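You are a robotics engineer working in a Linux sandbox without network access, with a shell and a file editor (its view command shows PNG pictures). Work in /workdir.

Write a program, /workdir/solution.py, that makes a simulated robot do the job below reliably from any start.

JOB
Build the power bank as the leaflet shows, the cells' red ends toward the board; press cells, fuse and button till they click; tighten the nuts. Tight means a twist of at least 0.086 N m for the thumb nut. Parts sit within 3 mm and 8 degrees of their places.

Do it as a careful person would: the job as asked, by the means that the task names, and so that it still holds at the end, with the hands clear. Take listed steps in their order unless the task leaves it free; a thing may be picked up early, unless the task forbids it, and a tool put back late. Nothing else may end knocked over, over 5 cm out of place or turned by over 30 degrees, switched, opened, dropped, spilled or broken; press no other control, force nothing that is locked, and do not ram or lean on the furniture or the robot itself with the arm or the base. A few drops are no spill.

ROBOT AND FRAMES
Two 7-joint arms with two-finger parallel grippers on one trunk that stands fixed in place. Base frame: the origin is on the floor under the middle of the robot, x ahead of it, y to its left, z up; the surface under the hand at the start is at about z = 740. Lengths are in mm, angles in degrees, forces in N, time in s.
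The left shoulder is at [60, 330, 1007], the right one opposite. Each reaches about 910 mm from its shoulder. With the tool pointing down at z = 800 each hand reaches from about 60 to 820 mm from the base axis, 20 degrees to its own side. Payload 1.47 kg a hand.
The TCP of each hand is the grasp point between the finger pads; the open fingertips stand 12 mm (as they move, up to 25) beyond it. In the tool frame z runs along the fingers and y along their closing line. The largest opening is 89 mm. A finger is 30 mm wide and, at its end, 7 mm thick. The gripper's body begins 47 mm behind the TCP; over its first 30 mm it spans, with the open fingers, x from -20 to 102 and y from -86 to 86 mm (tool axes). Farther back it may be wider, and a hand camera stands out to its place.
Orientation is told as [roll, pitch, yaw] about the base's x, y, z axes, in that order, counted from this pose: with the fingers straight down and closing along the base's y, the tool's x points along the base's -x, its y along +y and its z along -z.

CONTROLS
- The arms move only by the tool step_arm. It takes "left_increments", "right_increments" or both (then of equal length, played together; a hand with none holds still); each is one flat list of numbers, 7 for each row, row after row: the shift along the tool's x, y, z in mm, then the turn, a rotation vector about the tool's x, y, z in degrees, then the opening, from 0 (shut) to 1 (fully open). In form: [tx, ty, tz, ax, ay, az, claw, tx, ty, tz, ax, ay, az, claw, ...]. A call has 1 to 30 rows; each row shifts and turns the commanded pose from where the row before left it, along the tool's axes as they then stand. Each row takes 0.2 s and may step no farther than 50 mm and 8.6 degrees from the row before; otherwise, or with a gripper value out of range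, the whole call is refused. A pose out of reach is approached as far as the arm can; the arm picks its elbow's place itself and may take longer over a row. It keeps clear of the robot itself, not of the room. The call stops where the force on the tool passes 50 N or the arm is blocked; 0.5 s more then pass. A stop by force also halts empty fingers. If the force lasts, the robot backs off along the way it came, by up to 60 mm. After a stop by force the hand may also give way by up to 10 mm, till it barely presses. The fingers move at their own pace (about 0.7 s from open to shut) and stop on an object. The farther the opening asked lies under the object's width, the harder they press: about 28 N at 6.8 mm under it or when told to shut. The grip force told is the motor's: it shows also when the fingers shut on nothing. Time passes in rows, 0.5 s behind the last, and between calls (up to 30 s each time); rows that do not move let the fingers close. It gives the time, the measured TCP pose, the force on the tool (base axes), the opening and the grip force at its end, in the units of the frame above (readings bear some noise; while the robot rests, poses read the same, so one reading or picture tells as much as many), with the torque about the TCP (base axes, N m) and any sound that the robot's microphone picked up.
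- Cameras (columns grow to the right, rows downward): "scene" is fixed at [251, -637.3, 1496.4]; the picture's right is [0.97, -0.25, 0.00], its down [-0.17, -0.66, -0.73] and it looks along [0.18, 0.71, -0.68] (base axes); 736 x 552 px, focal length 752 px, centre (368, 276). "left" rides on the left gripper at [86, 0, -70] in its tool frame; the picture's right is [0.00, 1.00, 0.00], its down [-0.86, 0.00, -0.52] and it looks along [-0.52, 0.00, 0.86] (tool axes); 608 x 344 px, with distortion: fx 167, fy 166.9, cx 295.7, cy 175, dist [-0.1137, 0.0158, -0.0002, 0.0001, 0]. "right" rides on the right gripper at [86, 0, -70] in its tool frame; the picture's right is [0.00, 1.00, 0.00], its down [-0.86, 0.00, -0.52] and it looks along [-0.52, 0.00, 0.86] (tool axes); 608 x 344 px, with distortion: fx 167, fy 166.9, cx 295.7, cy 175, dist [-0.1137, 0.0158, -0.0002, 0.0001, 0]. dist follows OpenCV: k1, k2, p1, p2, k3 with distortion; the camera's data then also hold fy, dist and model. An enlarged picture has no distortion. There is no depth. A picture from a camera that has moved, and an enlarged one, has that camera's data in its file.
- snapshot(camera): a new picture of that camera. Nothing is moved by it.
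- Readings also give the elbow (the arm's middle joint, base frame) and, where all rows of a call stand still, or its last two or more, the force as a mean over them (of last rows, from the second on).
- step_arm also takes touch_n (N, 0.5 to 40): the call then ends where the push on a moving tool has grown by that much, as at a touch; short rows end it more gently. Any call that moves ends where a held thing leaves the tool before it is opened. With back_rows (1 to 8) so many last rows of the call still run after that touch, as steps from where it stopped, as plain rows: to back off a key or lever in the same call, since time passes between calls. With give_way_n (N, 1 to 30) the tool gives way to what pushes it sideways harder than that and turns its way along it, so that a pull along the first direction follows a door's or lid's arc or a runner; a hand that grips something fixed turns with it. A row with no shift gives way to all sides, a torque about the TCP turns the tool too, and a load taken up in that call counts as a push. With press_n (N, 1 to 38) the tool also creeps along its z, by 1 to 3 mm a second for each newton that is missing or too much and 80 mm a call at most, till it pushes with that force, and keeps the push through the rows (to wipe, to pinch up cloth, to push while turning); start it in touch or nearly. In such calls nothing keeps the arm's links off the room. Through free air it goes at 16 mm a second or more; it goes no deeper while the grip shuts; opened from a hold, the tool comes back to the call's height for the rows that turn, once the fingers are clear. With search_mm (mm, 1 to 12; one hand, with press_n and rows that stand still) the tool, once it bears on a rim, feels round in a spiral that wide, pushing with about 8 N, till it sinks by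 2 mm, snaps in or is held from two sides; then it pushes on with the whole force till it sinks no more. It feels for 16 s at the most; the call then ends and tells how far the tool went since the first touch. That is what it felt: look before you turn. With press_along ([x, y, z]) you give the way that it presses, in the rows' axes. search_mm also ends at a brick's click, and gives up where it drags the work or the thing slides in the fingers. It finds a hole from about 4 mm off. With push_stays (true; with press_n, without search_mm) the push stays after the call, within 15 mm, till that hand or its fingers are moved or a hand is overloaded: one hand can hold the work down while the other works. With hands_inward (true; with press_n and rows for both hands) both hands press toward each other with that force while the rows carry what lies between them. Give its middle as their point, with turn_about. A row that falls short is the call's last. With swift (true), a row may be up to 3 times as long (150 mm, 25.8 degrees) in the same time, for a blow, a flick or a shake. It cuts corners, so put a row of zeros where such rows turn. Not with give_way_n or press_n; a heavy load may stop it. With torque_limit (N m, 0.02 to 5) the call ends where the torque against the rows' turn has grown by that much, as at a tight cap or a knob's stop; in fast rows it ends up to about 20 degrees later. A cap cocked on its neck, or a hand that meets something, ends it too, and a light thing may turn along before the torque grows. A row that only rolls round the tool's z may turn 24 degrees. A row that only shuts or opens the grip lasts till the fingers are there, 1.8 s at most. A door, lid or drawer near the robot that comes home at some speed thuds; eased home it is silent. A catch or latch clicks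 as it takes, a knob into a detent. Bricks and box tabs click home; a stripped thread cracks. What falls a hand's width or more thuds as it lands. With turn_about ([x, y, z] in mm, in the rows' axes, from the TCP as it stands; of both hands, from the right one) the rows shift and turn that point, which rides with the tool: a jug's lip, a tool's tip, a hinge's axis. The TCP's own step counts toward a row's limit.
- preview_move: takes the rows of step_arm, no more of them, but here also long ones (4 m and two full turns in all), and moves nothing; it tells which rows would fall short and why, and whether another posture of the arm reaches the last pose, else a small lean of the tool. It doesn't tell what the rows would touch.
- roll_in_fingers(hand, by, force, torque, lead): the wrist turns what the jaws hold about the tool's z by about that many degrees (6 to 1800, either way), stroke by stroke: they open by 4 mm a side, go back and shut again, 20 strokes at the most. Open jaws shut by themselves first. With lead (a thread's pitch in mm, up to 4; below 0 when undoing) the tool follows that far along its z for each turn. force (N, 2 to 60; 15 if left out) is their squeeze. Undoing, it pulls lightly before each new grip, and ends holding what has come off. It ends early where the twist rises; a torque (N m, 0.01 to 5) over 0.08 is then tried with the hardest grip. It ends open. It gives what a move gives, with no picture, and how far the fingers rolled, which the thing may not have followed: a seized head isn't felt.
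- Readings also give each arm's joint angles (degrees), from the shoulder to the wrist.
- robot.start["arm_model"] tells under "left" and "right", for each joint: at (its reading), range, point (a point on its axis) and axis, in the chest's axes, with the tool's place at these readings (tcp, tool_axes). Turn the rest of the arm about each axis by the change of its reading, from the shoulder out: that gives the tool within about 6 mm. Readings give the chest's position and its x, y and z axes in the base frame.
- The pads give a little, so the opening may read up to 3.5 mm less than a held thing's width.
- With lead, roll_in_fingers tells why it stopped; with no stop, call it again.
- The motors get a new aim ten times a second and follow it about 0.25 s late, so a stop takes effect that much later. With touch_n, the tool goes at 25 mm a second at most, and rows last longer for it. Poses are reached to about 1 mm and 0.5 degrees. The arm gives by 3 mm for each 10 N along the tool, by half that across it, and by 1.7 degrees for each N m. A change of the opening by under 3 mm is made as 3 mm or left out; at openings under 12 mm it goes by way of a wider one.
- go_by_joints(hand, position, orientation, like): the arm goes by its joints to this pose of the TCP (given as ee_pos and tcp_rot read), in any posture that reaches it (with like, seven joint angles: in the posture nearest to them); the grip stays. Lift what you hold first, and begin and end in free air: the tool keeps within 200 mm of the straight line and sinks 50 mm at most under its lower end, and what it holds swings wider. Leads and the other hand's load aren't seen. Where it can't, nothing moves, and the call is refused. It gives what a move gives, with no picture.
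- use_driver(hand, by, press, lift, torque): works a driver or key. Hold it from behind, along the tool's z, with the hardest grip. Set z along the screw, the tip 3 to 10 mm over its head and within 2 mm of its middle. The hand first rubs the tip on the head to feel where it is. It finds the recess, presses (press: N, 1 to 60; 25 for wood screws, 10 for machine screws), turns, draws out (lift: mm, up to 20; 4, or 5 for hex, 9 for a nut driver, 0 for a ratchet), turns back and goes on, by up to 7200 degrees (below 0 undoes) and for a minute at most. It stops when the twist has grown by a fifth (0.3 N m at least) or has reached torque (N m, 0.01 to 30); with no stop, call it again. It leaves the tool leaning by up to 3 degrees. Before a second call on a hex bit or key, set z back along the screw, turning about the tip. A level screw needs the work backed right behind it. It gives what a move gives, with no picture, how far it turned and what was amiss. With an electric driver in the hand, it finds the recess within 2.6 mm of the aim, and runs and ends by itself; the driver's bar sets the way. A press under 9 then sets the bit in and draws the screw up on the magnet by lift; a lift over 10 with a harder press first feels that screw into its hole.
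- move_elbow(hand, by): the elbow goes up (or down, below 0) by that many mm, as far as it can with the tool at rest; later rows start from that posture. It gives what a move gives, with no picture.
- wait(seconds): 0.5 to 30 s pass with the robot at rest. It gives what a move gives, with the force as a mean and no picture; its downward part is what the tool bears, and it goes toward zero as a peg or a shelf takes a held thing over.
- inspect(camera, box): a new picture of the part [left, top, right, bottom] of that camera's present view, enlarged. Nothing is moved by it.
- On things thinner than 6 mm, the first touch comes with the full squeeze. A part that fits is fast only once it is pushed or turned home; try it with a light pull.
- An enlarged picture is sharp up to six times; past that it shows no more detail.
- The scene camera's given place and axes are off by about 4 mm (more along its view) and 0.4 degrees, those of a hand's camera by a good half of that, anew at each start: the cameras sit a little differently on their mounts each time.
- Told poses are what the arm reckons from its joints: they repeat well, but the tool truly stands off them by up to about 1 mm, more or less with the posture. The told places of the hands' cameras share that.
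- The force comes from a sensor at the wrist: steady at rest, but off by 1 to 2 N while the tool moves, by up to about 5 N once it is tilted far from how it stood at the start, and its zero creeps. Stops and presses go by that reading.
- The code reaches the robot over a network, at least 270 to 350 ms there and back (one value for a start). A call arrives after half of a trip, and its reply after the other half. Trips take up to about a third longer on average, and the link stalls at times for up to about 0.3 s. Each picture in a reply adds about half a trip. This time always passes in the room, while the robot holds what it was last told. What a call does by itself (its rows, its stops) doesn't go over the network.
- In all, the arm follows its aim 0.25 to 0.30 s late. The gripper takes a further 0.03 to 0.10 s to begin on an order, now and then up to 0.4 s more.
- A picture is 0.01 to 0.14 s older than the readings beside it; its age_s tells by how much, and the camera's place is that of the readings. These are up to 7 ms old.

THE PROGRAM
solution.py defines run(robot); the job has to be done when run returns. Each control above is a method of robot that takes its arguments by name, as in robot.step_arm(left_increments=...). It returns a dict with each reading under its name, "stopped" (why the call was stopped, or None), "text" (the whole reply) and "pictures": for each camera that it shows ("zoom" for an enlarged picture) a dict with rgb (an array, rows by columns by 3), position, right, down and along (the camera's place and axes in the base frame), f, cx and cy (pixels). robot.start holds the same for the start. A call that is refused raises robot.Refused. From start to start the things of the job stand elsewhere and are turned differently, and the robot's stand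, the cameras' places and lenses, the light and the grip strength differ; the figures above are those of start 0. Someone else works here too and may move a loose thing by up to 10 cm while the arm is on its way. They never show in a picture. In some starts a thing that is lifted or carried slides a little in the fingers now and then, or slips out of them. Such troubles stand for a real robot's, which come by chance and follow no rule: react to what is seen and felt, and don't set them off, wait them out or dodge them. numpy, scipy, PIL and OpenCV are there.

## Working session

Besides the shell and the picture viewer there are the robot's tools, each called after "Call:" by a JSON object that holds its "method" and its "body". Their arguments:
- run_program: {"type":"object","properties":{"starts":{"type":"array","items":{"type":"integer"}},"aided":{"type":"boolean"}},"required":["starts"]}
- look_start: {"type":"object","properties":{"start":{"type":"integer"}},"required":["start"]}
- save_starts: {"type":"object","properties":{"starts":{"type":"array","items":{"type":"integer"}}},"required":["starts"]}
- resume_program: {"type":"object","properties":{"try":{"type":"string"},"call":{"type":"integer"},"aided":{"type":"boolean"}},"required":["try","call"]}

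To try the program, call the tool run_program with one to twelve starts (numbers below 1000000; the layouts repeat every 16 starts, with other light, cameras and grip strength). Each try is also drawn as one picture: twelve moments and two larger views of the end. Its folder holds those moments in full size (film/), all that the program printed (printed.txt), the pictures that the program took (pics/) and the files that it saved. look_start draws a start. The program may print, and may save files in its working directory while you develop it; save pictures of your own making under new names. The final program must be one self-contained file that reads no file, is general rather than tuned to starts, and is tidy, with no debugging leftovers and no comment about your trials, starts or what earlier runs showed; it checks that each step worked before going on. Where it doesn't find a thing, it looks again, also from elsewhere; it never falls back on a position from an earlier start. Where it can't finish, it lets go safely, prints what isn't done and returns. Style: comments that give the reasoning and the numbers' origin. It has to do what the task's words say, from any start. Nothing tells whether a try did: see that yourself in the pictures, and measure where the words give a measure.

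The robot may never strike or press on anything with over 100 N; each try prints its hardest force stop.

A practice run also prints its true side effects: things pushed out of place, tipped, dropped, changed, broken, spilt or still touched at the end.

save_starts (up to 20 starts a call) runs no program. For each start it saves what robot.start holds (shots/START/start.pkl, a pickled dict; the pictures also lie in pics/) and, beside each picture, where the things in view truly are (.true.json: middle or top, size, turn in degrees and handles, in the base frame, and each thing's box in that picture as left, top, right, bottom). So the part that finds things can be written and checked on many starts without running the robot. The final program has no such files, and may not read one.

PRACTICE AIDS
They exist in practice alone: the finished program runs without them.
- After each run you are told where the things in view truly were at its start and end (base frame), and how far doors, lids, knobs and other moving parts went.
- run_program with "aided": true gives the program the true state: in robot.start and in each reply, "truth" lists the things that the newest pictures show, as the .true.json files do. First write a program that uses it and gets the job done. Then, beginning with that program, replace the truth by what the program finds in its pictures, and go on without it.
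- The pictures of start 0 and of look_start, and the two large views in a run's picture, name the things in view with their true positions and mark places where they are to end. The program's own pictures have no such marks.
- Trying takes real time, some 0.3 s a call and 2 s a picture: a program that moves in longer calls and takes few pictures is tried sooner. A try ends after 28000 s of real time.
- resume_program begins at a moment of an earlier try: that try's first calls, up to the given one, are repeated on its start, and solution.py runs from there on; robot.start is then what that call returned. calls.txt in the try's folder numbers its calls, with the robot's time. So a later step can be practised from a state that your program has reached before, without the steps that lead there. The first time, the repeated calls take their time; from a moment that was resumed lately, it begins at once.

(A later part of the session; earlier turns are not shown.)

```bash
cd /workdir && ls && wc -l sol/*.py && cat sol/07_job.py
```

```text
build.py
cal10.pkl
dev.py
devpart.py
dm.py
e1.py
e2.py
e3.py
e31.py
e32.py
e33.py
e34.py
e37.py
e38.py
e39.py
e4.py
e40.py
e41.py
e42.py
e43.py
e5.py
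ed.py
exp
fits.pkl
fl.sh
fm.py
geo.py
he0.npy
j2.py
lg.sh
looks.py
mont.py
nutrows.pkl
nuts.pkl
nutset.py
nutviews.pkl
o1.txt
o2.txt
off.py
pics
pl.sh
rp.py
runs
sb.sh
shots
show.py
sol
sol_029
sol_030
sol_031
sol_033
sol_034
sol_035
sol_036
sol_037
sol_039
sol_final_031.py
sol_final_037.py
solution.py
start0
t1.py
t10.py
t11.py
t12.py
t13.py
t14.py
t15.py
t16.py
t17.py
t18.py
t19.py
t2.py
t20.py
t21.py
t22.py
t23.py
t24.py
t25.py
t26.py
t27.py
t28.py
t29.py
t3.py
t30.py
t31.py
t32.py
t33.py
t34.py
t35.py
t36.py
t37.py
t4.py
t40.py
t41.py
t42.py
t43.py
t44.py
t45.py
t46.py
t47.py
t48.py
t49.py
t5.py
t50.py
t51.py
t52.py
t53.py
t54.py
t55.py
t56.py
t6.py
t7.py
t8.py
t9.py
ver.sh
x30.py
x31.py
x32.py
x33.py
x36.py
x38.py
x39.py
   112 sol/01_head.py
   167 sol/02_models.py
   382 sol/03_vision.py
   220 sol/04_arm.py
   389 sol/05_kit.py
   107 sol/06_bench.py
   736 sol/07_job.py
  2113 total
# ---------------------------------------------------------------- the job

# The outermost points of the gripper and its camera in the tool's frame, from the task's measures.
HAND = np.array([(x, side * y, z) for side in (-1, 1)
                 for x, y, z in ((108, 28, -47), (20, 86, -47), (-20, 86, -47), (15, 22, 25), (-15, 22, 25))], float)


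@dataclass
class Grasp:
    cost: float
    arm: Arm
    grip: Grip
    tool: np.ndarray
    opening: float
    part: np.ndarray  # the part's pose, out of its symmetric ones, that the grip refers to
    blocked: bool = False  # a finger is likely to land on something


def squared(pose_in_hand, grip):
    """A part's pose between the pads once they have centred and aligned it."""
    across = pose_in_hand[:3, :3] @ grip.across
    return pose(pose_in_hand[:3, 3] * [1, 0, 1], swivel(across, Y * np.sign(across[1])) @ pose_in_hand[:3, :3])


class Job:
    def __init__(self, robot):
        self.arms = [Arm(robot, "right"), Arm(robot, "left")]
        self.robot, self.done, self.surveys = robot, [], 0
        self.bench, self.leaflet_x = None, np.inf
        self.hints = []   # places to look at first for the present step's part
        self.failed = []  # grasps on it that came to nothing
        self.drags = 0    # how often it was dragged
        self.laid = []    # places where parts were set down
        self.slots = []   # places where plates stood in their rack
        self.fast = set()  # steps whose part needs no more pushing or turning

    def other(self, arm):
        return self.arms[arm is self.arms[0]]

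    def intrusion(self, T):
        """How far the hand comes too near to the leaflet, which leans back by 31 degrees from its foot."""
        points = carry(T, HAND)
        return max(0.0, (points[:, 0] - (self.leaflet_x - 8 + 0.55 * (points[:, 2] - TABLE_Z))).max())

    def strain(self, arm, T):
        return np.inf if self.intrusion(T) else arm.strain(T)

    def go(self, arm, goal, opening=None):
        self.other(arm).park()
        arm.travel(goal, opening)

    def built(self, arm, but=None):
        """The models of what has been put together so far, with their poses."""
        things = [(CASE, arm.case)] + [(step.kind.model, arm.case @ step.seat) for step in self.done]
        return [thing for thing in things if thing[0] is not but]

    # ------------------------------------------------------------ getting to know the place

    def survey(self):
        """Maps the bench from high up. Glare, shadows and the seam between the two hands' views can each hide
        a part, so each map is made from another place."""
        (x, y), views = ((500, 0), (400, 55), (590, -55))[self.surveys % 3], []
        self.surveys += 1
        for arm in self.arms:
            arm.rise()
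        for arm in sorted(self.arms, key=lambda a: a.parked):
            arm.travel(tool_at(x, y + 200 * arm.side, 1040, 90 * arm.side), OPEN)
        for arm in self.arms:
            seam = y * arm.side
            own = [arm.eye.look([(a, b * arm.side, TABLE_Z) for a in xs for b in ys])
                   for xs in ((160, 520), (500, 860)) for ys in ((seam - 10, 200), (190, 400))]
            if arm.eye.table_colour is None:
                arm.eye.table_colour = table_colour(own)
            views += own
        self.bench = Bench(views)

    def find_kit(self):
        for _ in range(3):
            self.survey()
            case = self.bench.case_guess()
            if case is not None:
                self.leaflet_x = self.bench.leaflet_foot(case)
                note("case", case[:3, 3], "leaflet", self.leaflet_x)  # dev
                with suppress(Setback):
                    for arm in self.arms:
                        case = self.calibrate(arm, case)
                    return
        raise Stuck("the case was not found")

    def calibrate(self, arm, case):
        """Corrects the arm's camera from four sides of the case, and feels how high the case's rim is."""
        views = []
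        for roll, height in ((-120, 165), (-40, 95), (40, 165), (120, 95))[::1 if arm.joints[6] < 0 else -1]:
            heading = bearing(case[:3, 3] - arm.shoulder)
            self.go(arm, tool_at(*case[:2, 3], TABLE_Z + height, heading + arm.side * (roll + 180)), OPEN)
            views.append(arm.eye.look(square(carry(case, (0, 0, 20)), 60)))
        fits = [[find_case(case @ at(yaw=yaw), view, rough=True) for view in views] for yaw in (0, 180)]
        fits = max(fits, key=lambda both: sum(fit.match for fit in both))  # which end is the board's
        middle = np.median([fit.pose[:3, 3] for fit in fits], 0)
        case = at(*middle[:2], TABLE_Z, bearing(sum(fit.pose[:3, 0] for fit in fits)))
        case = calibrate(arm.eye, views, fits, case)
        fits = [find_case(case, view) for view in views]
        if np.median([fit.match for fit in fits]) < 0.45:
            raise Setback("the case could not be made out")
        note("cal fits", [round(f.match, 2) for f in fits], case[:3, 3], bearing(case[:3, 0]))  # dev
        rim = carry(case, (-26.5, 24, RIM + fingertip(0)))
        touch = min((tool_at(*rim, bearing(case[:3, 0]) + yaw) for yaw in (0, 180)), key=arm.strain)
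        arm.travel(arm.above(touch), 0)
        if not arm.feel(raised(touch, -5), 11):
            raise Setback("the case is not where it was seen")
        arm.table_z = TABLE_Z + arm.tool[2, 3] - rim[2]
        arm.rise()
        arm.case = calibrate(arm.eye, views, fits, raised(case, arm.table_z - case[2, 3]))
        note("calibrated", arm.hand, arm.table_z, six(arm.eye.correction), six(arm.case))  # dev
        return case

    # ------------------------------------------------------------ finding a part and a way to grip it

    def look_down(self, kind, point, arms):
        """Two views: from straight above for the room round a part, and from aside for depth and to avoid glare."""
        height, half = (190, 125) if kind is COVERS else (115, 62)
        options = []
        for arm, yaw, short in product(arms, range(0, 360, 15), (0, 40, 80)):
            over = tool_at(*point[:2], TABLE_Z + height, yaw)
            T = at(*(-short * unit(arm.wrist(over) * [1, 1, 0]))) @ over @ at(x=-86)  # the camera rides 86 mm aside
            cost = self.strain(arm, T) + 0.3 * arm.parked + 3 * arm.shortfall(over).any() + short / 20
            for rank, aside in enumerate((at(x=86), at(30, 85), at(30, -85))):
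                novelty = 0.2 * ((rank - self.surveys + 1) % 3)  # after each new map, another side comes first
                options.append((cost + self.strain(arm, T @ aside) + novelty, arm, T, aside))
        cost, arm, T, aside = min(options, key=lambda o: o[0])
        views = []
        for goal in (T, T @ aside) if cost < np.inf else ():
            self.go(arm, goal, OPEN)
            views.append(arm.eye.look(square((*point[:2], TABLE_Z), half)))
        return arm, views

    def spot(self, step, point, arms):
        """Looks for a loose part near the point; gives the arm that saw it, its pose and the views, or None."""
        kind = step.kind
        arm, views = self.look_down(kind, point, arms)
        built, seat = self.built(arm), arm.case @ step.seat
        seen = [view.behind(built) for view in views]
        fits = parts_near(kind, point, seen, arm.table_z)
        if seen and over_case(arm.case, point, 20):
            fits = list(fits)
            if span(point, seat[:3, 3]) < 25:
                fits.append(near_seat(kind, seat, seen, arm.table_z))
            if kind not in (CLAMPS, COVERS):  # these don't stand out from the case by their colour
                fits += tumbled(kind, arm.case, point, seen, arm.table_z)
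            fits.sort(key=lambda fit: span(fit.pose[:3, 3], point) / 100 - fit.match)
        for fit in fits:
            for view in seen: note("spot", kind.name, six(fit.pose), fit.match, view=view, fits=[(kind.shown(fit.pose), fit.pose)])  # dev
            # The model of the fuse's holder has no slot, so a fuse in it would seem to lie within the board.
            others = built[:1] if kind is FUSES and self.seat_under(arm, kind, fit.pose) else built
            if fit.pose[0, 3] < self.leaflet_x - 5 and genuine(kind, fit, seen, arm.table_z, others):
                return arm, fit.pose, views
        return None

    def locate(self, step):
        """Follows the hints and then the map's leads; when they run out, maps the bench anew."""
        case, last = self.arms[0].case, None
        for fresh in range(4):
            if fresh:
                self.survey()
            leads = self.bench.leads_for(step.kind, self.leaflet_x)
            leads.sort(key=lambda p: over_case(case, p, 6))
            if last is not None and leads:  # most likely it is the one nearest to where it was missed
                leads.insert(0, leads.pop(int(np.argmin([span(p, last) for p in leads[:4]]))))
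            if last is not None and over_case(case, last, 20):  # the map shows little of what has fallen in there
                self.hints = [last]
            if fresh == 1 and step.kind.model is PLATE:  # nor of a thin plate in the shade of its rack
                self.hints = self.slots[-1:] + self.hints
            if fresh == 2:
                self.hints += [carry(case, (0, y, 0)) for y in both_ways(70)]
            for _ in range(len(self.hints) + min(len(leads), 5 if fresh else not self.hints)):
                point = self.hints.pop() if self.hints else leads.pop(0)
                found = self.spot(step, point, self.arms)
                if found and span(found[1][:3, 3], point) > 35:  # the views may show too little of it and round it
                    found = self.spot(step, found[1][:3, 3], self.arms)
                if found:
                    leads[:] = [p for p in leads if span(p, found[1][:3, 3]) > 15]
                    return found
                last = point if last is None else last
        raise Stuck(f"no {step.kind.name} was found")

    def seat_strain(self, arm, step, hold):
        """The least strain with which a part that is held so goes into its seat, and its turn there."""
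        tools = [(step.seat @ S @ hold, S) for S in step.kind.symmetries()]
        return min(((self.strain(arm, arm.case @ T) if abs(T[0, 3]) < step.widest else np.inf, S) for T, S in tools),
                   key=lambda o: o[0])

    def grasps(self, step, T, arms):
        """All grasps that the arms can do on a part at T, obstacles aside. Their costs only rank them: an awkward
        posture or a tight gap counts about 1, a second round of handling 4, a likely collision 5 or more."""
        kind = step.kind
        for grip in (*kind.grips, *kind.makeshifts(T)):
            parts = [T @ S for S in kind.symmetries()]
            upward = [P[2, :3] @ grip.up for P in parts]
            least = max(upward) - 1e-3 - (1 - max(upward)) * (grip.up[2] > 0)
            parts = [P for P, up in zip(parts, upward) if up > max(0.87, least)]  # it may lean by 30 degrees
            for arm in arms if parts else []:
                for hold, cost in grip.holds():
                    if grip.use == "seat":
                        cost += self.seat_strain(arm, step, hold)[0]
                    elif grip.then and grip.then.use == "seat":
                        cost += min(self.seat_strain(self.other(arm), step, h)[0] for h, _ in grip.then.holds())
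                    # Any grip will do to shift a part to where a better one can be had.
                    use = "shift" if cost == np.inf else grip.use
                    cost = (0.5 if cost == np.inf else cost) + 4 * (use == "shift")
                    for P in parts:
                        tool, lean = self.leaning(arm, P, hold, grip.width)
                        total = cost + self.strain(arm, tool) + lean
                        if total < np.inf and (use == "shift" or not lean):
                            yield Grasp(total, arm, replace(grip, use=use), tool, 0, P)

    def leaning(self, arm, part, hold, width):
        """The tool's pose, and a cost. Out of an upright tool's range, or near the leaflet, it leans about the part:
        straight back, or better about the closing line, which keeps both pads level."""
        tool, tip = part @ hold, fingertip(width)
        shift = arm.shortfall(tool) - 2 * self.intrusion(tool) * X  # the wrist gives way twice as far as the hand
        pivot = at(x=np.clip(inverse(hold)[0, 3], -13, 13), z=tip)
        corners = [(x, y, tip) for x in (-15, 15) for y in (-width / 2 - 10, width / 2 + 10)]
        options = [(tool, 0.0)]
        for way in (unit(shift), tool[:3, 0] * np.sign(tool[:3, 0] @ shift)) if shift.any() else ():
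            least = np.degrees(shift @ shift / (way @ shift + 1e-9) / (WRIST + tip))
            for angle in np.arange(min(least, 25) + 0.5, 24, 2):
                leant = nudged(tool @ pivot, np.array([0, 0, 0, *(angle * unit(np.cross(UP, way)))])) @ inverse(pivot)
                leant = raised(leant, max(0.0, arm.table_z + 0.2 - carry(leant, corners)[:, 2].min()))
                if self.strain(arm, leant) < np.inf:
                    lost, askew = (leant @ pivot - tool @ pivot)[2, 3], np.degrees(abs(leant[2, 1] - tool[2, 1]))
                    options.append((leant, 0.1 + angle / 20 + lost + askew / 2))
                    break
        return min(options, key=lambda o: self.strain(arm, o[0]) + o[1])

    def plan(self, step, T, relief, arms, present):
        """The best grasp that leaves the fingers clear of what lies round the part."""
        best = None
        for grasp in sorted(self.grasps(step, T, arms), key=lambda g: g.cost):
            if best and grasp.cost > best.cost:
                break
            grasp.cost += 0.6 * (grasp.arm is not present)
            # What stopped the fingers once will do so wherever they come down on the same ground.
            tried = [old.opening for old in self.failed if abs(old.tool[:3, 0] @ grasp.tool[:3, 0]) > 0.97
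< truncated lines 375-581 >
...     model = STUD  # dev
        elif step.kind in (FUSES, CAPS):  # the board has play on its pegs
            board, view = arm.case @ BOARD_SEAT, view.behind(self.built(arm, BOARD))
            T, _ = search(BOARD, around(board, (2.5, 2.5, 0, 0, 0, 2), (0.5, 0.5, 1, 1, 1, 1)), [view], 0.6)
            fit = refine(BOARD, T, [view], (3, 3, 0.3, 0.1, 0.1, 2), board)
            seat = fit.pose @ inverse(BOARD_SEAT) @ step.seat
            model = BOARD  # dev
        else:
            fit = find_case(arm.case, view.behind(self.built(arm, CASE)))
            arm.case = fit.pose if fit.match > 0.3 else arm.case
            seat = arm.case @ step.seat
            model = CASE  # dev
        note("sight", six(fit.pose), fit.match, view=view if model is STUD else view.behind(self.built(arm, model)), fits=[(model, fit.pose)])  # dev
        if fit.match < 0.3:
            raise Askew("its seat could not be made out")
        return seat

    def beside_case(self, arm, goal):
        """A place level with goal but over the table, so that what slips on the way does not fall into the case."""
        here, there = (carry(inverse(arm.case), T[:3, 3]) for T in (arm.aim, goal))
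        ways = [at(*(arm.case[:3, 0] * (x - there[0]))) @ goal for x in np.copysign(65, here[0]) * np.array([1, -1])]
        return next((T for T in ways if self.strain(arm, T) < np.inf), goal)

    def look_in(self, arm, step, S):
        """One view shows both the held part and its seat. Gives the tool's pose that brings them together."""
        kind, held = step.kind, arm.held
        seat = arm.case @ step.seat @ S
        goal = arm.above(seat @ inverse(held.pose), CARRY_Z + 12 * (kind is NUTS))
        if kind is COVERS:  # it would hide the case
            goal = at(*(75 * seat[:2, 1])) @ goal
        elif not over_case(arm.case, arm.aim[:3, 3], 45):
            self.go(arm, self.beside_case(arm, goal))
        self.go(arm, goal)
        points = np.vstack([square(seat[:3, 3], 105 if kind is COVERS else 12 if kind is NUTS else 30),
                            carry(arm.tool @ held.pose, kind.model.corners)])
        view = arm.eye.look(points)
        # Across the pads it lies where they are, and along them where it was gripped; it may have slid down.
        T, axes = view.tool @ held.pose, view.tool[:3, :3]
        slid, _ = search(kind.model, around(T, (0, 0.5, 6, 0, 0, 0), (0.5,) * 6, axes), [view], 0.6)
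        fit = refine(kind.model, slid, [view], (0.6 if kind is COVERS else 0.2, 0.3, 2, 0.03, 0.1, 0.03), T, axes)
        note("in hand", six(held.pose), six(inverse(view.tool) @ fit.pose), fit.match, view=view, fits=[(kind.model, fit.pose)])  # dev
        if fit.match < 0.2:
            raise Setback("it has turned in the fingers")
        held.pose = inverse(view.tool) @ fit.pose
        return self.sight(arm, step, view.behind([(kind.model, view.tool @ held.pose)])) @ S @ inverse(held.pose)

    def put_in(self, arm, step):
        """Lowers the held part into its seat; where it catches, looks again and tries a little aside."""
        kind, arm.clicked = step.kind, False
        hold = inverse(arm.held.pose)
        S = self.seat_strain(arm, step, hold)[1]
        if kind is NUTS:  # with the wrist wound up for a long first stroke
            S = min(kind.symmetries(), key=lambda S: abs(arm.roll(arm.case @ step.seat @ S @ hold) - 120 * arm.side))
        for aside in ((0, 0), (0, 0), (0.7, 0), (-0.7, 0), (0, 0.7), (0, -0.7), (1.4, 0), (-1.4, 0)):
            home = self.look_in(arm, step, S) @ at(*aside)
            end = raised(home, max(-2.0, arm.case[2, 3] + step.lowest_tip + fingertip(arm.opening) - home[2, 3]))
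            arm.follow(between(arm.aim, raised(home, arm.left(home) - 4), 20))
            arm.feel(end, kind.slack + 10)
            note("lowered", arm.left(home), (inverse(home) @ arm.tool)[:3, 3])  # dev
            if kind is NUTS and arm.left(home) > kind.slack:  # it stands on the stud's tip
                arm.press(6, search_mm=2)
            if min(arm.left(home), arm.left(end)) > (1.0 if step.lowest_tip else kind.slack):
                continue
            if kind is FUSES and not self.start_fuse(arm):
                continue
            # The fuse and the cap would topple if they were let go before they are in.
            if kind not in (FUSES, CAPS) or self.click(arm, step) or (kind is FUSES and -5 < arm.left(home) < 2.5):
                return home @ arm.held.pose
        raise Setback("it would not go into its seat", carry(arm.case, step.seat[:3, 3]))

    @staticmethod
    def start_fuse(arm):
        """Tips the board with the blades, leans with it, and feels whether they enter the slot."""
        arm.press(4)
        tips = arm.aim @ arm.held.pose @ at(z=FUSE.corners[:, 2].min())
        lean = np.append([0, 0, 0], BOARD_TIP * (arm.case @ BOARD_HINGE)[:3, 1])
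        arm.press(4, [nudged(tips, lean * t) @ inverse(tips) @ arm.aim for t in np.linspace(0.2, 1, 5)])
        start = arm.tool
        arm.press(14)
        note("fuse sank", -arm.left(start), (inverse(start) @ arm.tool)[:3, 3])  # dev
        if arm.clicked or arm.left(start) < -1.2:  # on the holder's top it sinks by 0.6 mm at most, in the slot by 1.7
            return True
        arm.move(backed(arm.aim, 12))  # a harder push would squeeze it out of the fingers
        return False

    def click(self, arm, step):
        """Pushes harder and harder till the part clicks, then eases off. Tells whether it did."""
        for force in step.kind.forces:
            if not arm.clicked:
                arm.press(force)
        arm.press(2)
        return arm.clicked

    def over_seat(self, arm, point):
        """The tool at this point, closing across the case, whichever way round is nearer."""
        return min((tool_at(*point, bearing(arm.case[:3, 0]) + yaw) for yaw in (-90, 90)),
                   key=lambda T: arm.strain(T) + abs(wrap(tool_yaw(T) - tool_yaw(arm.aim))) / 90)

    def push(self, arm, step, T):
        """Pushes a part that lies in its seat home with the shut fingertips; if it won't go, a little further along."""
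        height = carry(T, step.kind.model.corners)[:, 2].max() + fingertip(0)
        top = self.over_seat(arm, (*(T[:2, 3] - step.inset * arm.case[:2, 0]), height))
        arm.follow(between(arm.aim, raised(arm.aim, max(1.0, 35 - arm.left(top))), 14))
        arm.grip(0)
        for along in (0, 6, -6):
            arm.move(raised(top @ at(x=along), 12 if along else arm.left(top) - 2))
            if arm.feel(raised(top @ at(x=along), -4), 11) > step.kind.slack + 4:
                break
            if self.click(arm, step):
                return
        raise Setback("it did not click")

    def tighten(self, arm):
        """To a margin over the 0.086 N m asked. The thread is M4, 0.7 mm a turn, so six turns take the nut home."""
        if arm.held:  # till its thread has caught, it falls off as soon as it is let go
            arm.press(4, [arm.aim @ at(yaw=angle) for angle in range(8, 241, 8)])
            arm.grip(arm.opening + 8)
        stud = arm.tool[:2, 3]
        for height in (7.5, 5.5, 5, 5):  # of the fingertips over the cover; they follow the nut down by 2 mm a call
            yaw = bearing(arm.wrist(arm.aim)) + 180  # the middle of the wrist's range
            start = tool_at(*stud, arm.case[2, 3] + COVER_TOP + height + fingertip(16), yaw)
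            arm.glide(start)
            arm.move(start)
            reply = self.robot.roll_in_fingers(hand=arm.hand, by=1500, lead=0.7, torque=0.12)
            arm.read(reply)
            arm.aim, arm.asked = arm.tool, arm.opening
            if "torque asked" in (reply["stopped"] or ""):
                return
            if arm.opening < 20:
                arm.grip(25)
        raise Setback("it did not come tight")

    def check(self, arm, step):
        """Looks whether the part sits where it belongs."""
        kind, seat = step.kind, arm.case @ step.seat
        arm.asked = OPEN if kind is COVERS else arm.asked
        arm.rise()
        arm.travel(arm.above(tool_at(*seat[:3, 3], tool_yaw(arm.aim)), CARRY_Z + 15), OPEN)
        view = arm.eye.look(square(seat[:3, 3], 105 if kind is COVERS else 35))
        if kind not in (COVERS, NUTS):
            seat = self.sight(arm, step, view.behind([(kind.model, seat)]))
        view = view.behind(self.built(arm))
        T, _ = search(kind.model, around(seat, (2, 2, 0, 0, 0, 2), (0.5, 0.5, 1, 1, 1, 1)), [view], 0.6)
        fit = refine(kind.model, T, [view], (2, 2, 0.3, 0.5, 0.5, 2), seat)
        note("check", six(inverse(seat) @ fit.pose), fit.match, colour_share(kind, fit.pose, [view]), view=view, fits=[(kind.model, fit.pose)])  # dev
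        # The task allows 3 mm. A tight nut sits on its stud; there the case's play in the jig adds to what is seen.
        if fit.match < 0.25 or span(fit.pose[:3, 3], seat[:3, 3]) > (3.5 if kind is NUTS else 2.5):
            raise Setback("it does not sit right")

    # ------------------------------------------------------------ going through the leaflet

    def seat_under(self, arm, kind, T):
        """The open step, if any, in whose seat a part at T lies: it may have been left there or fallen into it."""
        for step in STEPS:
            if step.kind.model is kind.model and step not in self.done:
                highest = kind.slack if kind.forces or kind is NUTS else 2
                for off in (inverse(arm.case @ step.seat @ S) @ T for S in kind.symmetries()):
                    if (span(off[:3, 3], (0, 0)) < 3 and -3 < off[2, 3] < highest
                            and np.linalg.norm(rotation_vector(off[:3, :3])) < 7 + 180 / 24 * (kind.axis is not None)):
                        return step
        return None

    def finish_in_place(self, arm, step, T):
        """Makes a part fast that was found in its seat."""
        if step not in self.fast and (step.kind.forces or step.kind is NUTS):
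            tool = self.over_seat(arm, T[:3, 3])
            arm.travel(arm.above(tool), 25)
            arm.clicked = False
            if step.kind is NUTS:
                arm.feel(raised(tool, fingertip(25) - 1), 5)
                self.tighten(arm)
            else:
                self.push(arm, step, T)
            self.fast.add(step)

    def advance(self, step):
        """One round of work: the step's part is fitted, or else laid where a better grip on it can be had."""
        kind = step.kind
        arm, T, views = self.locate(step)
        self.hints = [T[:3, 3]]
        own = self.seat_under(arm, kind, T)
        if own:
            note("found in seat", STEPS.index(own))  # dev
            self.finish_in_place(arm, own, T)
            return self.done.append(own)
        self.fast.discard(step)
        if kind.shown(T) is SLOTTED_PLATE:
            self.slots.append(T[:3, 3])
        relief = self.relief(arm, kind, T, views)
        grasp = self.plan(step, T, relief, self.arms, arm)
        if grasp.blocked and self.drags < 4:
            self.drags += 1
            if self.drag(arm, step, T, relief):
                return
        grasp = self.aim_at(step, grasp, arm, T, views)
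        self.take(kind, grasp)
        arm, use, self.hints = grasp.arm, grasp.grip.use, []
        if use == "turn":
            arm, use = self.hand_over(arm, step, grasp.grip.then), grasp.grip.then.use
        if use == "shift":
            return self.set_down(arm, step)
        T = self.put_in(arm, step)
        self.hints = [T[:3, 3]]
        if kind is NUTS:
            self.tighten(arm)
        else:
            arm.grip(max(arm.opening + (10 if kind is COVERS else 5.5), 12.5))
        if kind is CELLS:  # the fingers are too thick to reach down beside it
            self.push(arm, step, T)
        if kind.forces and not arm.clicked:  # a part that was held askew may click as it is let go
            raise Setback("it did not click")
        self.fast.add(step)
        self.check(arm, step)
        self.done.append(step)

    def let_go(self, step):
        """After a setback: hands apart and up, and what they still hold laid down."""
        for arm in self.arms:
            if arm.held and arm.opening < 1:
                arm.held = None
            if arm.aim[2, 2] > -0.8 and not arm.held:
                arm.move(backed(arm.aim, 50))
            arm.rise()
        for arm in self.arms:
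            if arm.held:
                self.set_down(arm, step)

    def bed_case(self):
        """A part that is drawn out along a wall can leave the case jammed aslant in its jig: presses on both rims."""
        arm = min(self.arms, key=lambda a: a.parked)
        rims = carry(arm.case, (0, 0, RIM + fingertip(46)))
        tool = min((tool_at(*rims, bearing(arm.case[:3, 0]) + yaw) for yaw in (-90, 90)), key=arm.strain)
        self.go(arm, arm.above(tool), 46)
        arm.feel(raised(tool, -3), 10)
        arm.press(12)
        arm.rise()

    def do(self, step):
        """Works on a step till it is done; a fallen part may need several rounds of shifting and turning."""
        self.hints, self.failed, self.drags, last = [], [], 0, None
        for _ in range(14):
            try:
                if last:
                    self.let_go(step)
                    if isinstance(last, Askew):
                        self.bed_case()
                    last = None
                self.advance(step)
                if step in self.done:
                    return
            except Setback as setback:
                print(f"{step.kind.name}: {setback}")
                note("SETBACK", setback); dev_setback()  # dev
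                self.hints, last = self.hints if setback.place is None else [setback.place], setback
        raise Stuck(f"the {step.kind.name} could not be fitted")

    def open_steps(self):
        return [step for step in STEPS if step not in self.done]

    def build(self):
        self.find_kit()
        while self.open_steps():
            checkpoint(self)  # dev
            self.do(self.open_steps()[0])

    def withdraw(self):
        """Lays down what is still held, and takes the hands clear."""
        unfinished = self.open_steps()
        for _ in range(3 if unfinished else 0):  # laying a part down may itself meet with a setback
            with suppress(Setback):
                self.let_go(unfinished[0])
                break
        for arm in sorted(self.arms, key=lambda a: a.aim[2, 3]):
            arm.park()


def run(robot):
    robot = Recorder(robot)  # dev
    job = Job(robot)
    restore(job)  # dev
    for work in (job.build, job.withdraw):
        try:
            work()
        except Exception as trouble:  # whatever ends the work, the hands are still to let go and get clear
            print(f"Stopped: {trouble}.")
    missing = ", ".join(step.kind.name for step in job.open_steps())
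    print(f"Not done: {missing}." if missing else "The power bank is built.")
```

```bash
cd /workdir && sed -n 232,445p sol/07_job.py
```

```text
                    break
        return min(options, key=lambda o: self.strain(arm, o[0]) + o[1])

    def plan(self, step, T, relief, arms, present):
        """The best grasp that leaves the fingers clear of what lies round the part."""
        best = None
        for grasp in sorted(self.grasps(step, T, arms), key=lambda g: g.cost):
            if best and grasp.cost > best.cost:
                break
            grasp.cost += 0.6 * (grasp.arm is not present)
            # What stopped the fingers once will do so wherever they come down on the same ground.
            tried = [old.opening for old in self.failed if abs(old.tool[:3, 0] @ grasp.tool[:3, 0]) > 0.97
                     and (np.abs(carry(inverse(old.tool), grasp.tool[:3, 3])[:2]) < (14, 5)).all()]
            for gap, tight in ((4.5, 0), (2.8, 0.4), (1.6, 1.0)):
                opening = max(grasp.grip.width + 2 * gap, 12.5)  # narrower openings are reached by way of a wide one
                hits, near = (relief.buried(carry(grasp.tool, finger_soles(grasp.grip.width, opening, margin))).sum()
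                              for margin in (0, 2))
                cost = grasp.cost + tight + min(near, 20) / 25 + (5 + hits / 10 if hits > 3 else hits / 2)
                cost += sum(6 if opening > old - 1 else 2 for old in tried)  # narrower fingers may yet get by
                if best is None or cost < best.cost:
                    best = replace(grasp, cost=cost, opening=opening, blocked=hits > 3 or bool(tried))
        if best is None:
            raise Setback("it lies so that no hand can take it")
        note("plan", best.arm.hand, best.grip.use, best.cost, best.opening, best.tool[:3, 3], tool_yaw(best.tool), relief=(relief, best))  # dev
        return best

    def relief(self, arm, kind, T, views):
        return Relief(views[0], kind, T, self.bench, arm.table_z, self.built(arm), self.slots)

    def aim_at(self, step, grasp, arm, T, views):
        """Brings the grasp's hand over the part that this arm saw at T. Gives the grasp anew, measured from there."""
        def best_grasp():
            return self.plan(step, T, self.relief(arm, kind, T, views), [arm], arm)

        kind = step.kind
        if grasp.arm is not arm:
            arm, T, views = self.spot(step, T[:3, 3], [grasp.arm]) or (grasp.arm, T, views)
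            grasp = best_grasp()
        for _ in range(3):
            hover = self.hover(arm, grasp.tool)
            self.go(arm, hover, grasp.opening)
            views = views[:2] + [arm.eye.look(np.vstack([carry(T, kind.model.corners), square(T[:3, 3], 30)]))]
            seen = [view.behind(self.built(arm)) for view in views]
            if seen[-1].hidden(carry(T, kind.model.points)).mean() > 0.6:  # behind the case's wall
                break
            T = measure(kind, T, seen, arm.table_z).pose
            # The told poses differ a little from posture to posture, and the part may just have been moved:
            # so the last view has the last word.
            fit = refine(kind.shown(T), T, seen[-1:], (1, 1, 0.05, 0.05, 0.05, 0.3))
            note("measure", six(T), six(fit.pose), fit.match, colour_share(kind, fit.pose, seen[-1:]), view=seen[-1], fits=[(kind.shown(T), fit.pose)])  # dev
            if fit.match < 0.25 or (fit.match < 0.6 and colour_share(kind, fit.pose, seen[-1:]) < 0.3):
                raise Setback("it is no longer where it was")
            T = fit.pose
            grasp = best_grasp()
            off = inverse(hover) @ self.hover(arm, grasp.tool)
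            if span(off[:3, 3], (0, 0)) < 13 and np.linalg.norm(rotation_vector(off[:3, :3])) < 32:
                break
        return grasp

    @staticmethod
    def hover(arm, tool):
        return backed(tool, max(CARRY_Z - arm.lowest(tool), 35) / -tool[2, 2])

    # ------------------------------------------------------------ handling a part

    def take(self, kind, grasp):
        """Lowers the fingers by feel, shuts them on the part and lifts it."""
        arm = grasp.arm
        if abs(grasp.opening - arm.asked) > 0.1:  # the gripper makes no change of under 3 mm, so it opens wider first
            arm.grip(OPEN if abs(grasp.opening - arm.asked) < 3.2 and grasp.opening > 60 else grasp.opening + 8)
            arm.grip(grasp.opening)
        way = arm.left(grasp.tool)
        arm.follow(between(arm.aim, backed(grasp.tool, way - 4), 10))
        # The edge of a lying plate is so low that the fingers ride over it unless they rest on the table.
        deeper = 2.5 * (kind.model is PLATE and grasp.grip.up is Y)
        left = arm.feel(backed(grasp.tool, -deeper), 4 + deeper)
        self.failed.append(grasp)
        if left > 1.8 + deeper:
            raise Setback("the fingers met something on the way down")
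        if left and not deeper:
            arm.move(backed(arm.tool, 1.0))
        self.close(arm, kind, grasp.grip, grasp.part)
        self.failed.pop()
        arm.move(self.hover(arm, arm.aim), 20)

    @staticmethod
    def close(arm, kind, grip, T):
        arm.grip(0)
        # The pads give a little, and a part that is only shifted may turn between them.
        if not grip.width - min(7 if grip.use == "shift" else 3.5, grip.width / 2) < arm.opening < grip.width + 2:
            arm.grip(max(grip.width, arm.opening) + 9)
            raise Setback("the fingers did not close on it as they should")
        arm.held = Held(kind.model, squared(inverse(arm.aim) @ T, grip))

    def set_down(self, arm, step):
        """Lays the held part on a free place, turned so that a hand can go on with it from there."""
        kind, plan = step.kind, self.bench.plan
        flat = kind.released(pose(arm.aim[:3, 3], swivel(arm.aim[:3, 2], -UP) @ arm.aim[:3, :3]) @ arm.held.pose)
        flat[2, 3] += arm.table_z - kind.foot(flat)
        places = np.array([plan.place(*index) for index in np.argwhere(self.bench.room[::5, ::5] > 22) * 5])
        half = max(np.ptp(kind.model.corners[:, 0]) / 2 - 8, 0)
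        used = sum(np.linalg.norm(places - place, axis=1) < 50 for place in self.laid[-3:])  # these are not on the map
        options = []
        for yaw in range(0, 360, 20):
            axes = turn(z=yaw) @ flat[:3, :3]
            room = np.min([plan.read(self.bench.room, places + t * half * axes[:, 0]) for t in (-1, 0, 1)], 0)
            # Room for the open fingers counts first, then nearness to the middle of both arms' reach.
            merit = np.minimum(room, 45) - np.hypot(places[:, 0] - 430, places[:, 1]) / 20 - 100 * used
            options += [(merit[i], pose((*places[i, :2], flat[2, 3]), axes)) for i in merit.argsort()[-12:]]
        options.sort(key=lambda o: -o[0])
        places = [T for _, T in options if self.strain(arm, T @ inverse(arm.held.pose)) < 1]
        if not places:
            raise Stuck(f"there is no free place for the {kind.name}")
        T = next((T for T in places
                  if any(g.grip.use != "shift" and g.cost < 1.5 for g in self.grasps(step, T, self.arms))), places[0])
        tool = T @ inverse(arm.held.pose)
        note("set down", six(T))  # dev
        self.go(arm, self.hover(arm, tool))
        arm.feel(backed(tool, -3), 12)
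        arm.grip(max(arm.opening + 8, 12.5))
        arm.move(self.hover(arm, arm.aim), 20)
        self.hints.insert(0, T[:3, 3])
        self.laid.append(T[:3, 3])

    def drag(self, arm, step, T, relief):
        """Where a flat part leaves no room for both fingers, their shut tips press on it and draw it to a place
        and a turn at which it can be gripped. Tells whether there was a way."""
        def hits(points, path):
            return max(0, relief.buried(np.vstack([carry(P, points) for P in path])).sum() - 3)

        def way_cost(way):
            return 5 * hits(body, between(raised(T, 1), at(*way + UP) @ T, 3)) ** 0.5 - relief.room(middle + way)

        kind, middle, sole = step.kind, T[:3, 3], finger_soles(0, 0, 1)
        flat = kind.level(T)
        flat[2, 3] += arm.table_z - kind.foot(flat)
        thickness = np.ptp(carry(flat, kind.model.corners)[:, 2])
        if thickness > 12 or over_case(arm.case, middle):
            return False
        edges = kind.model.points[::3]
        body = edges[~relief.buried(carry(raised(T, 1), edges))]  # the rest touches what it leans on or lies under
        ways = sorted((distance * turn(z=heading) @ X for heading in range(0, 360, 15) for distance in (15, 30, 45)),
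                      key=way_cost)
        ends = [(nudged(flat, np.array([*way, 0, 0, twist])), twist) for way in ways[:5] for twist in both_ways(25, 50)]
        tools = []
        for yaw, x, y in product(range(0, 360, 15), both_ways(6, 12, 17), both_ways(5, 9)):
            tool = tool_at(*middle, yaw) @ at(x, y)
            under = carry(inverse(tool) @ T, np.vstack([edges, edges / 2]))
            under = under[(np.abs(under[:, :2]) < (13, 5)).all(1)]  # well within the shut tips' 30 by 14 mm
            if len(under) > len(edges) / 5 and self.strain(arm, tool) < np.inf:
                tools.append(tool @ at(z=under[:, 2].min() - fingertip(0)))
        tools = sorted((tool for tool in tools if not hits(sole, [tool])),
                       key=lambda tool: self.strain(arm, tool) + span(tool[:3, 3], middle) / 10)
        ends.sort(key=lambda e: self.plan(step, e[0], relief, self.arms, arm).cost + abs(e[1]) / 25)
        for end, twist in ends:
            for tool in tools[:60]:
                last = at(*end[:2, 3], yaw=twist) @ at(*-middle[:2]) @ tool
                path = [tool] + between(tool, last, 4)
                last[2, 3] = arm.table_z + thickness + fingertip(0)  # by then it lies flat
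                if self.strain(arm, last) < np.inf and not hits(sole, path + [last]):
                    note("drag", six(T), six(end), tool[:3, 3], tool_yaw(tool))  # dev
                    self.go(arm, self.hover(arm, tool), 0)
                    arm.feel(raised(tool, -3), 9)
                    arm.press(6)
                    arm.press(6, [arm.aim @ inverse(tool) @ P for P in path])
                    arm.rise()
                    self.hints = [end[:3, 3]]
                    return True
        return False

    def hand_over(self, giver, step, grip):
        """Gives a part a quarter turn: the hands meet at a right angle, each leaning by 45 degrees."""
        kind, taker, side = step.kind, self.other(giver), giver.side
        x = giver.case[0, 3]
        place = np.array([x + (75 if x < 480 else -75), 0, TABLE_Z + 120])  # beside the case, in case it should fall
        part = pose(place, frame((0, side, -1), (0, -side, -1)) @ giver.held.pose[:3, :3])
        giver.travel(part @ inverse(giver.held.pose))
        part = giver.tool @ giver.held.pose
        holds = [(h, self.seat_strain(taker, step, h)[0] if grip.use == "seat" else 0) for h, _ in grip.holds()]
        options = [(taker.strain(part @ S @ hold) + cost, S, hold) for S in kind.symmetries() for hold, cost in holds
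                   if carry(S, grip.up) @ grip.up > 0.99 and abs(carry(S, grip.across) @ grip.across) > 0.99]
        _, S, hold = min(options, key=lambda o: o[0])
        part, views = part @ S, []
        for stand_off in (at(-35, 0, -65), at(0, 0, -20)):
            goal = part @ hold @ stand_off
            if views:
                taker.follow(between(taker.aim, goal, 20) + [goal])
            else:
                taker.travel(goal, grip.width + 12)
            views.append(taker.eye.look(part[:3, 3] + 25 * np.vstack([np.eye(3), -np.eye(3)]))
                         .behind([(fingers(giver.opening), giver.tool @ at(z=-1))]))
        axes = giver.tool[:3, :3]
        T, _ = search(kind.model, around(part, (3, 3, 3, 0, 0, 0), (0.75,) * 6, axes), views, 0.8)
        fit = refine(kind.model, T, views, (2, 2, 2, 0.7, 3, 0.7), part, axes)
        note("offered", six(inverse(part) @ fit.pose), fit.match, view=views[0], fits=[(kind.model, fit.pose)])  # dev
        note("offered", view=views[1], fits=[(kind.model, fit.pose)])  # dev
        if fit.match < 0.25:
            raise Setback("it was not seen in the other hand")
        goal = fit.pose @ hold
        taker.move(backed(goal, 12))
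        if taker.feel(goal, 6) > 2:
            raise Setback("the second hand met something")
        self.close(taker, kind, grip, fit.pose)
        giver.grip(giver.opening + 12)
        giver.move(backed(giver.aim, 60))
        giver.park()
        return taker

    # ------------------------------------------------------------ seating a part

    def sight(self, arm, step, view):
        """The step's seat as this view shows it. The case has play in its jig, so it is measured each time."""
        seat = arm.case @ step.seat
        if step.kind is NUTS:  # the cover hides the case, but the studs stand out
```

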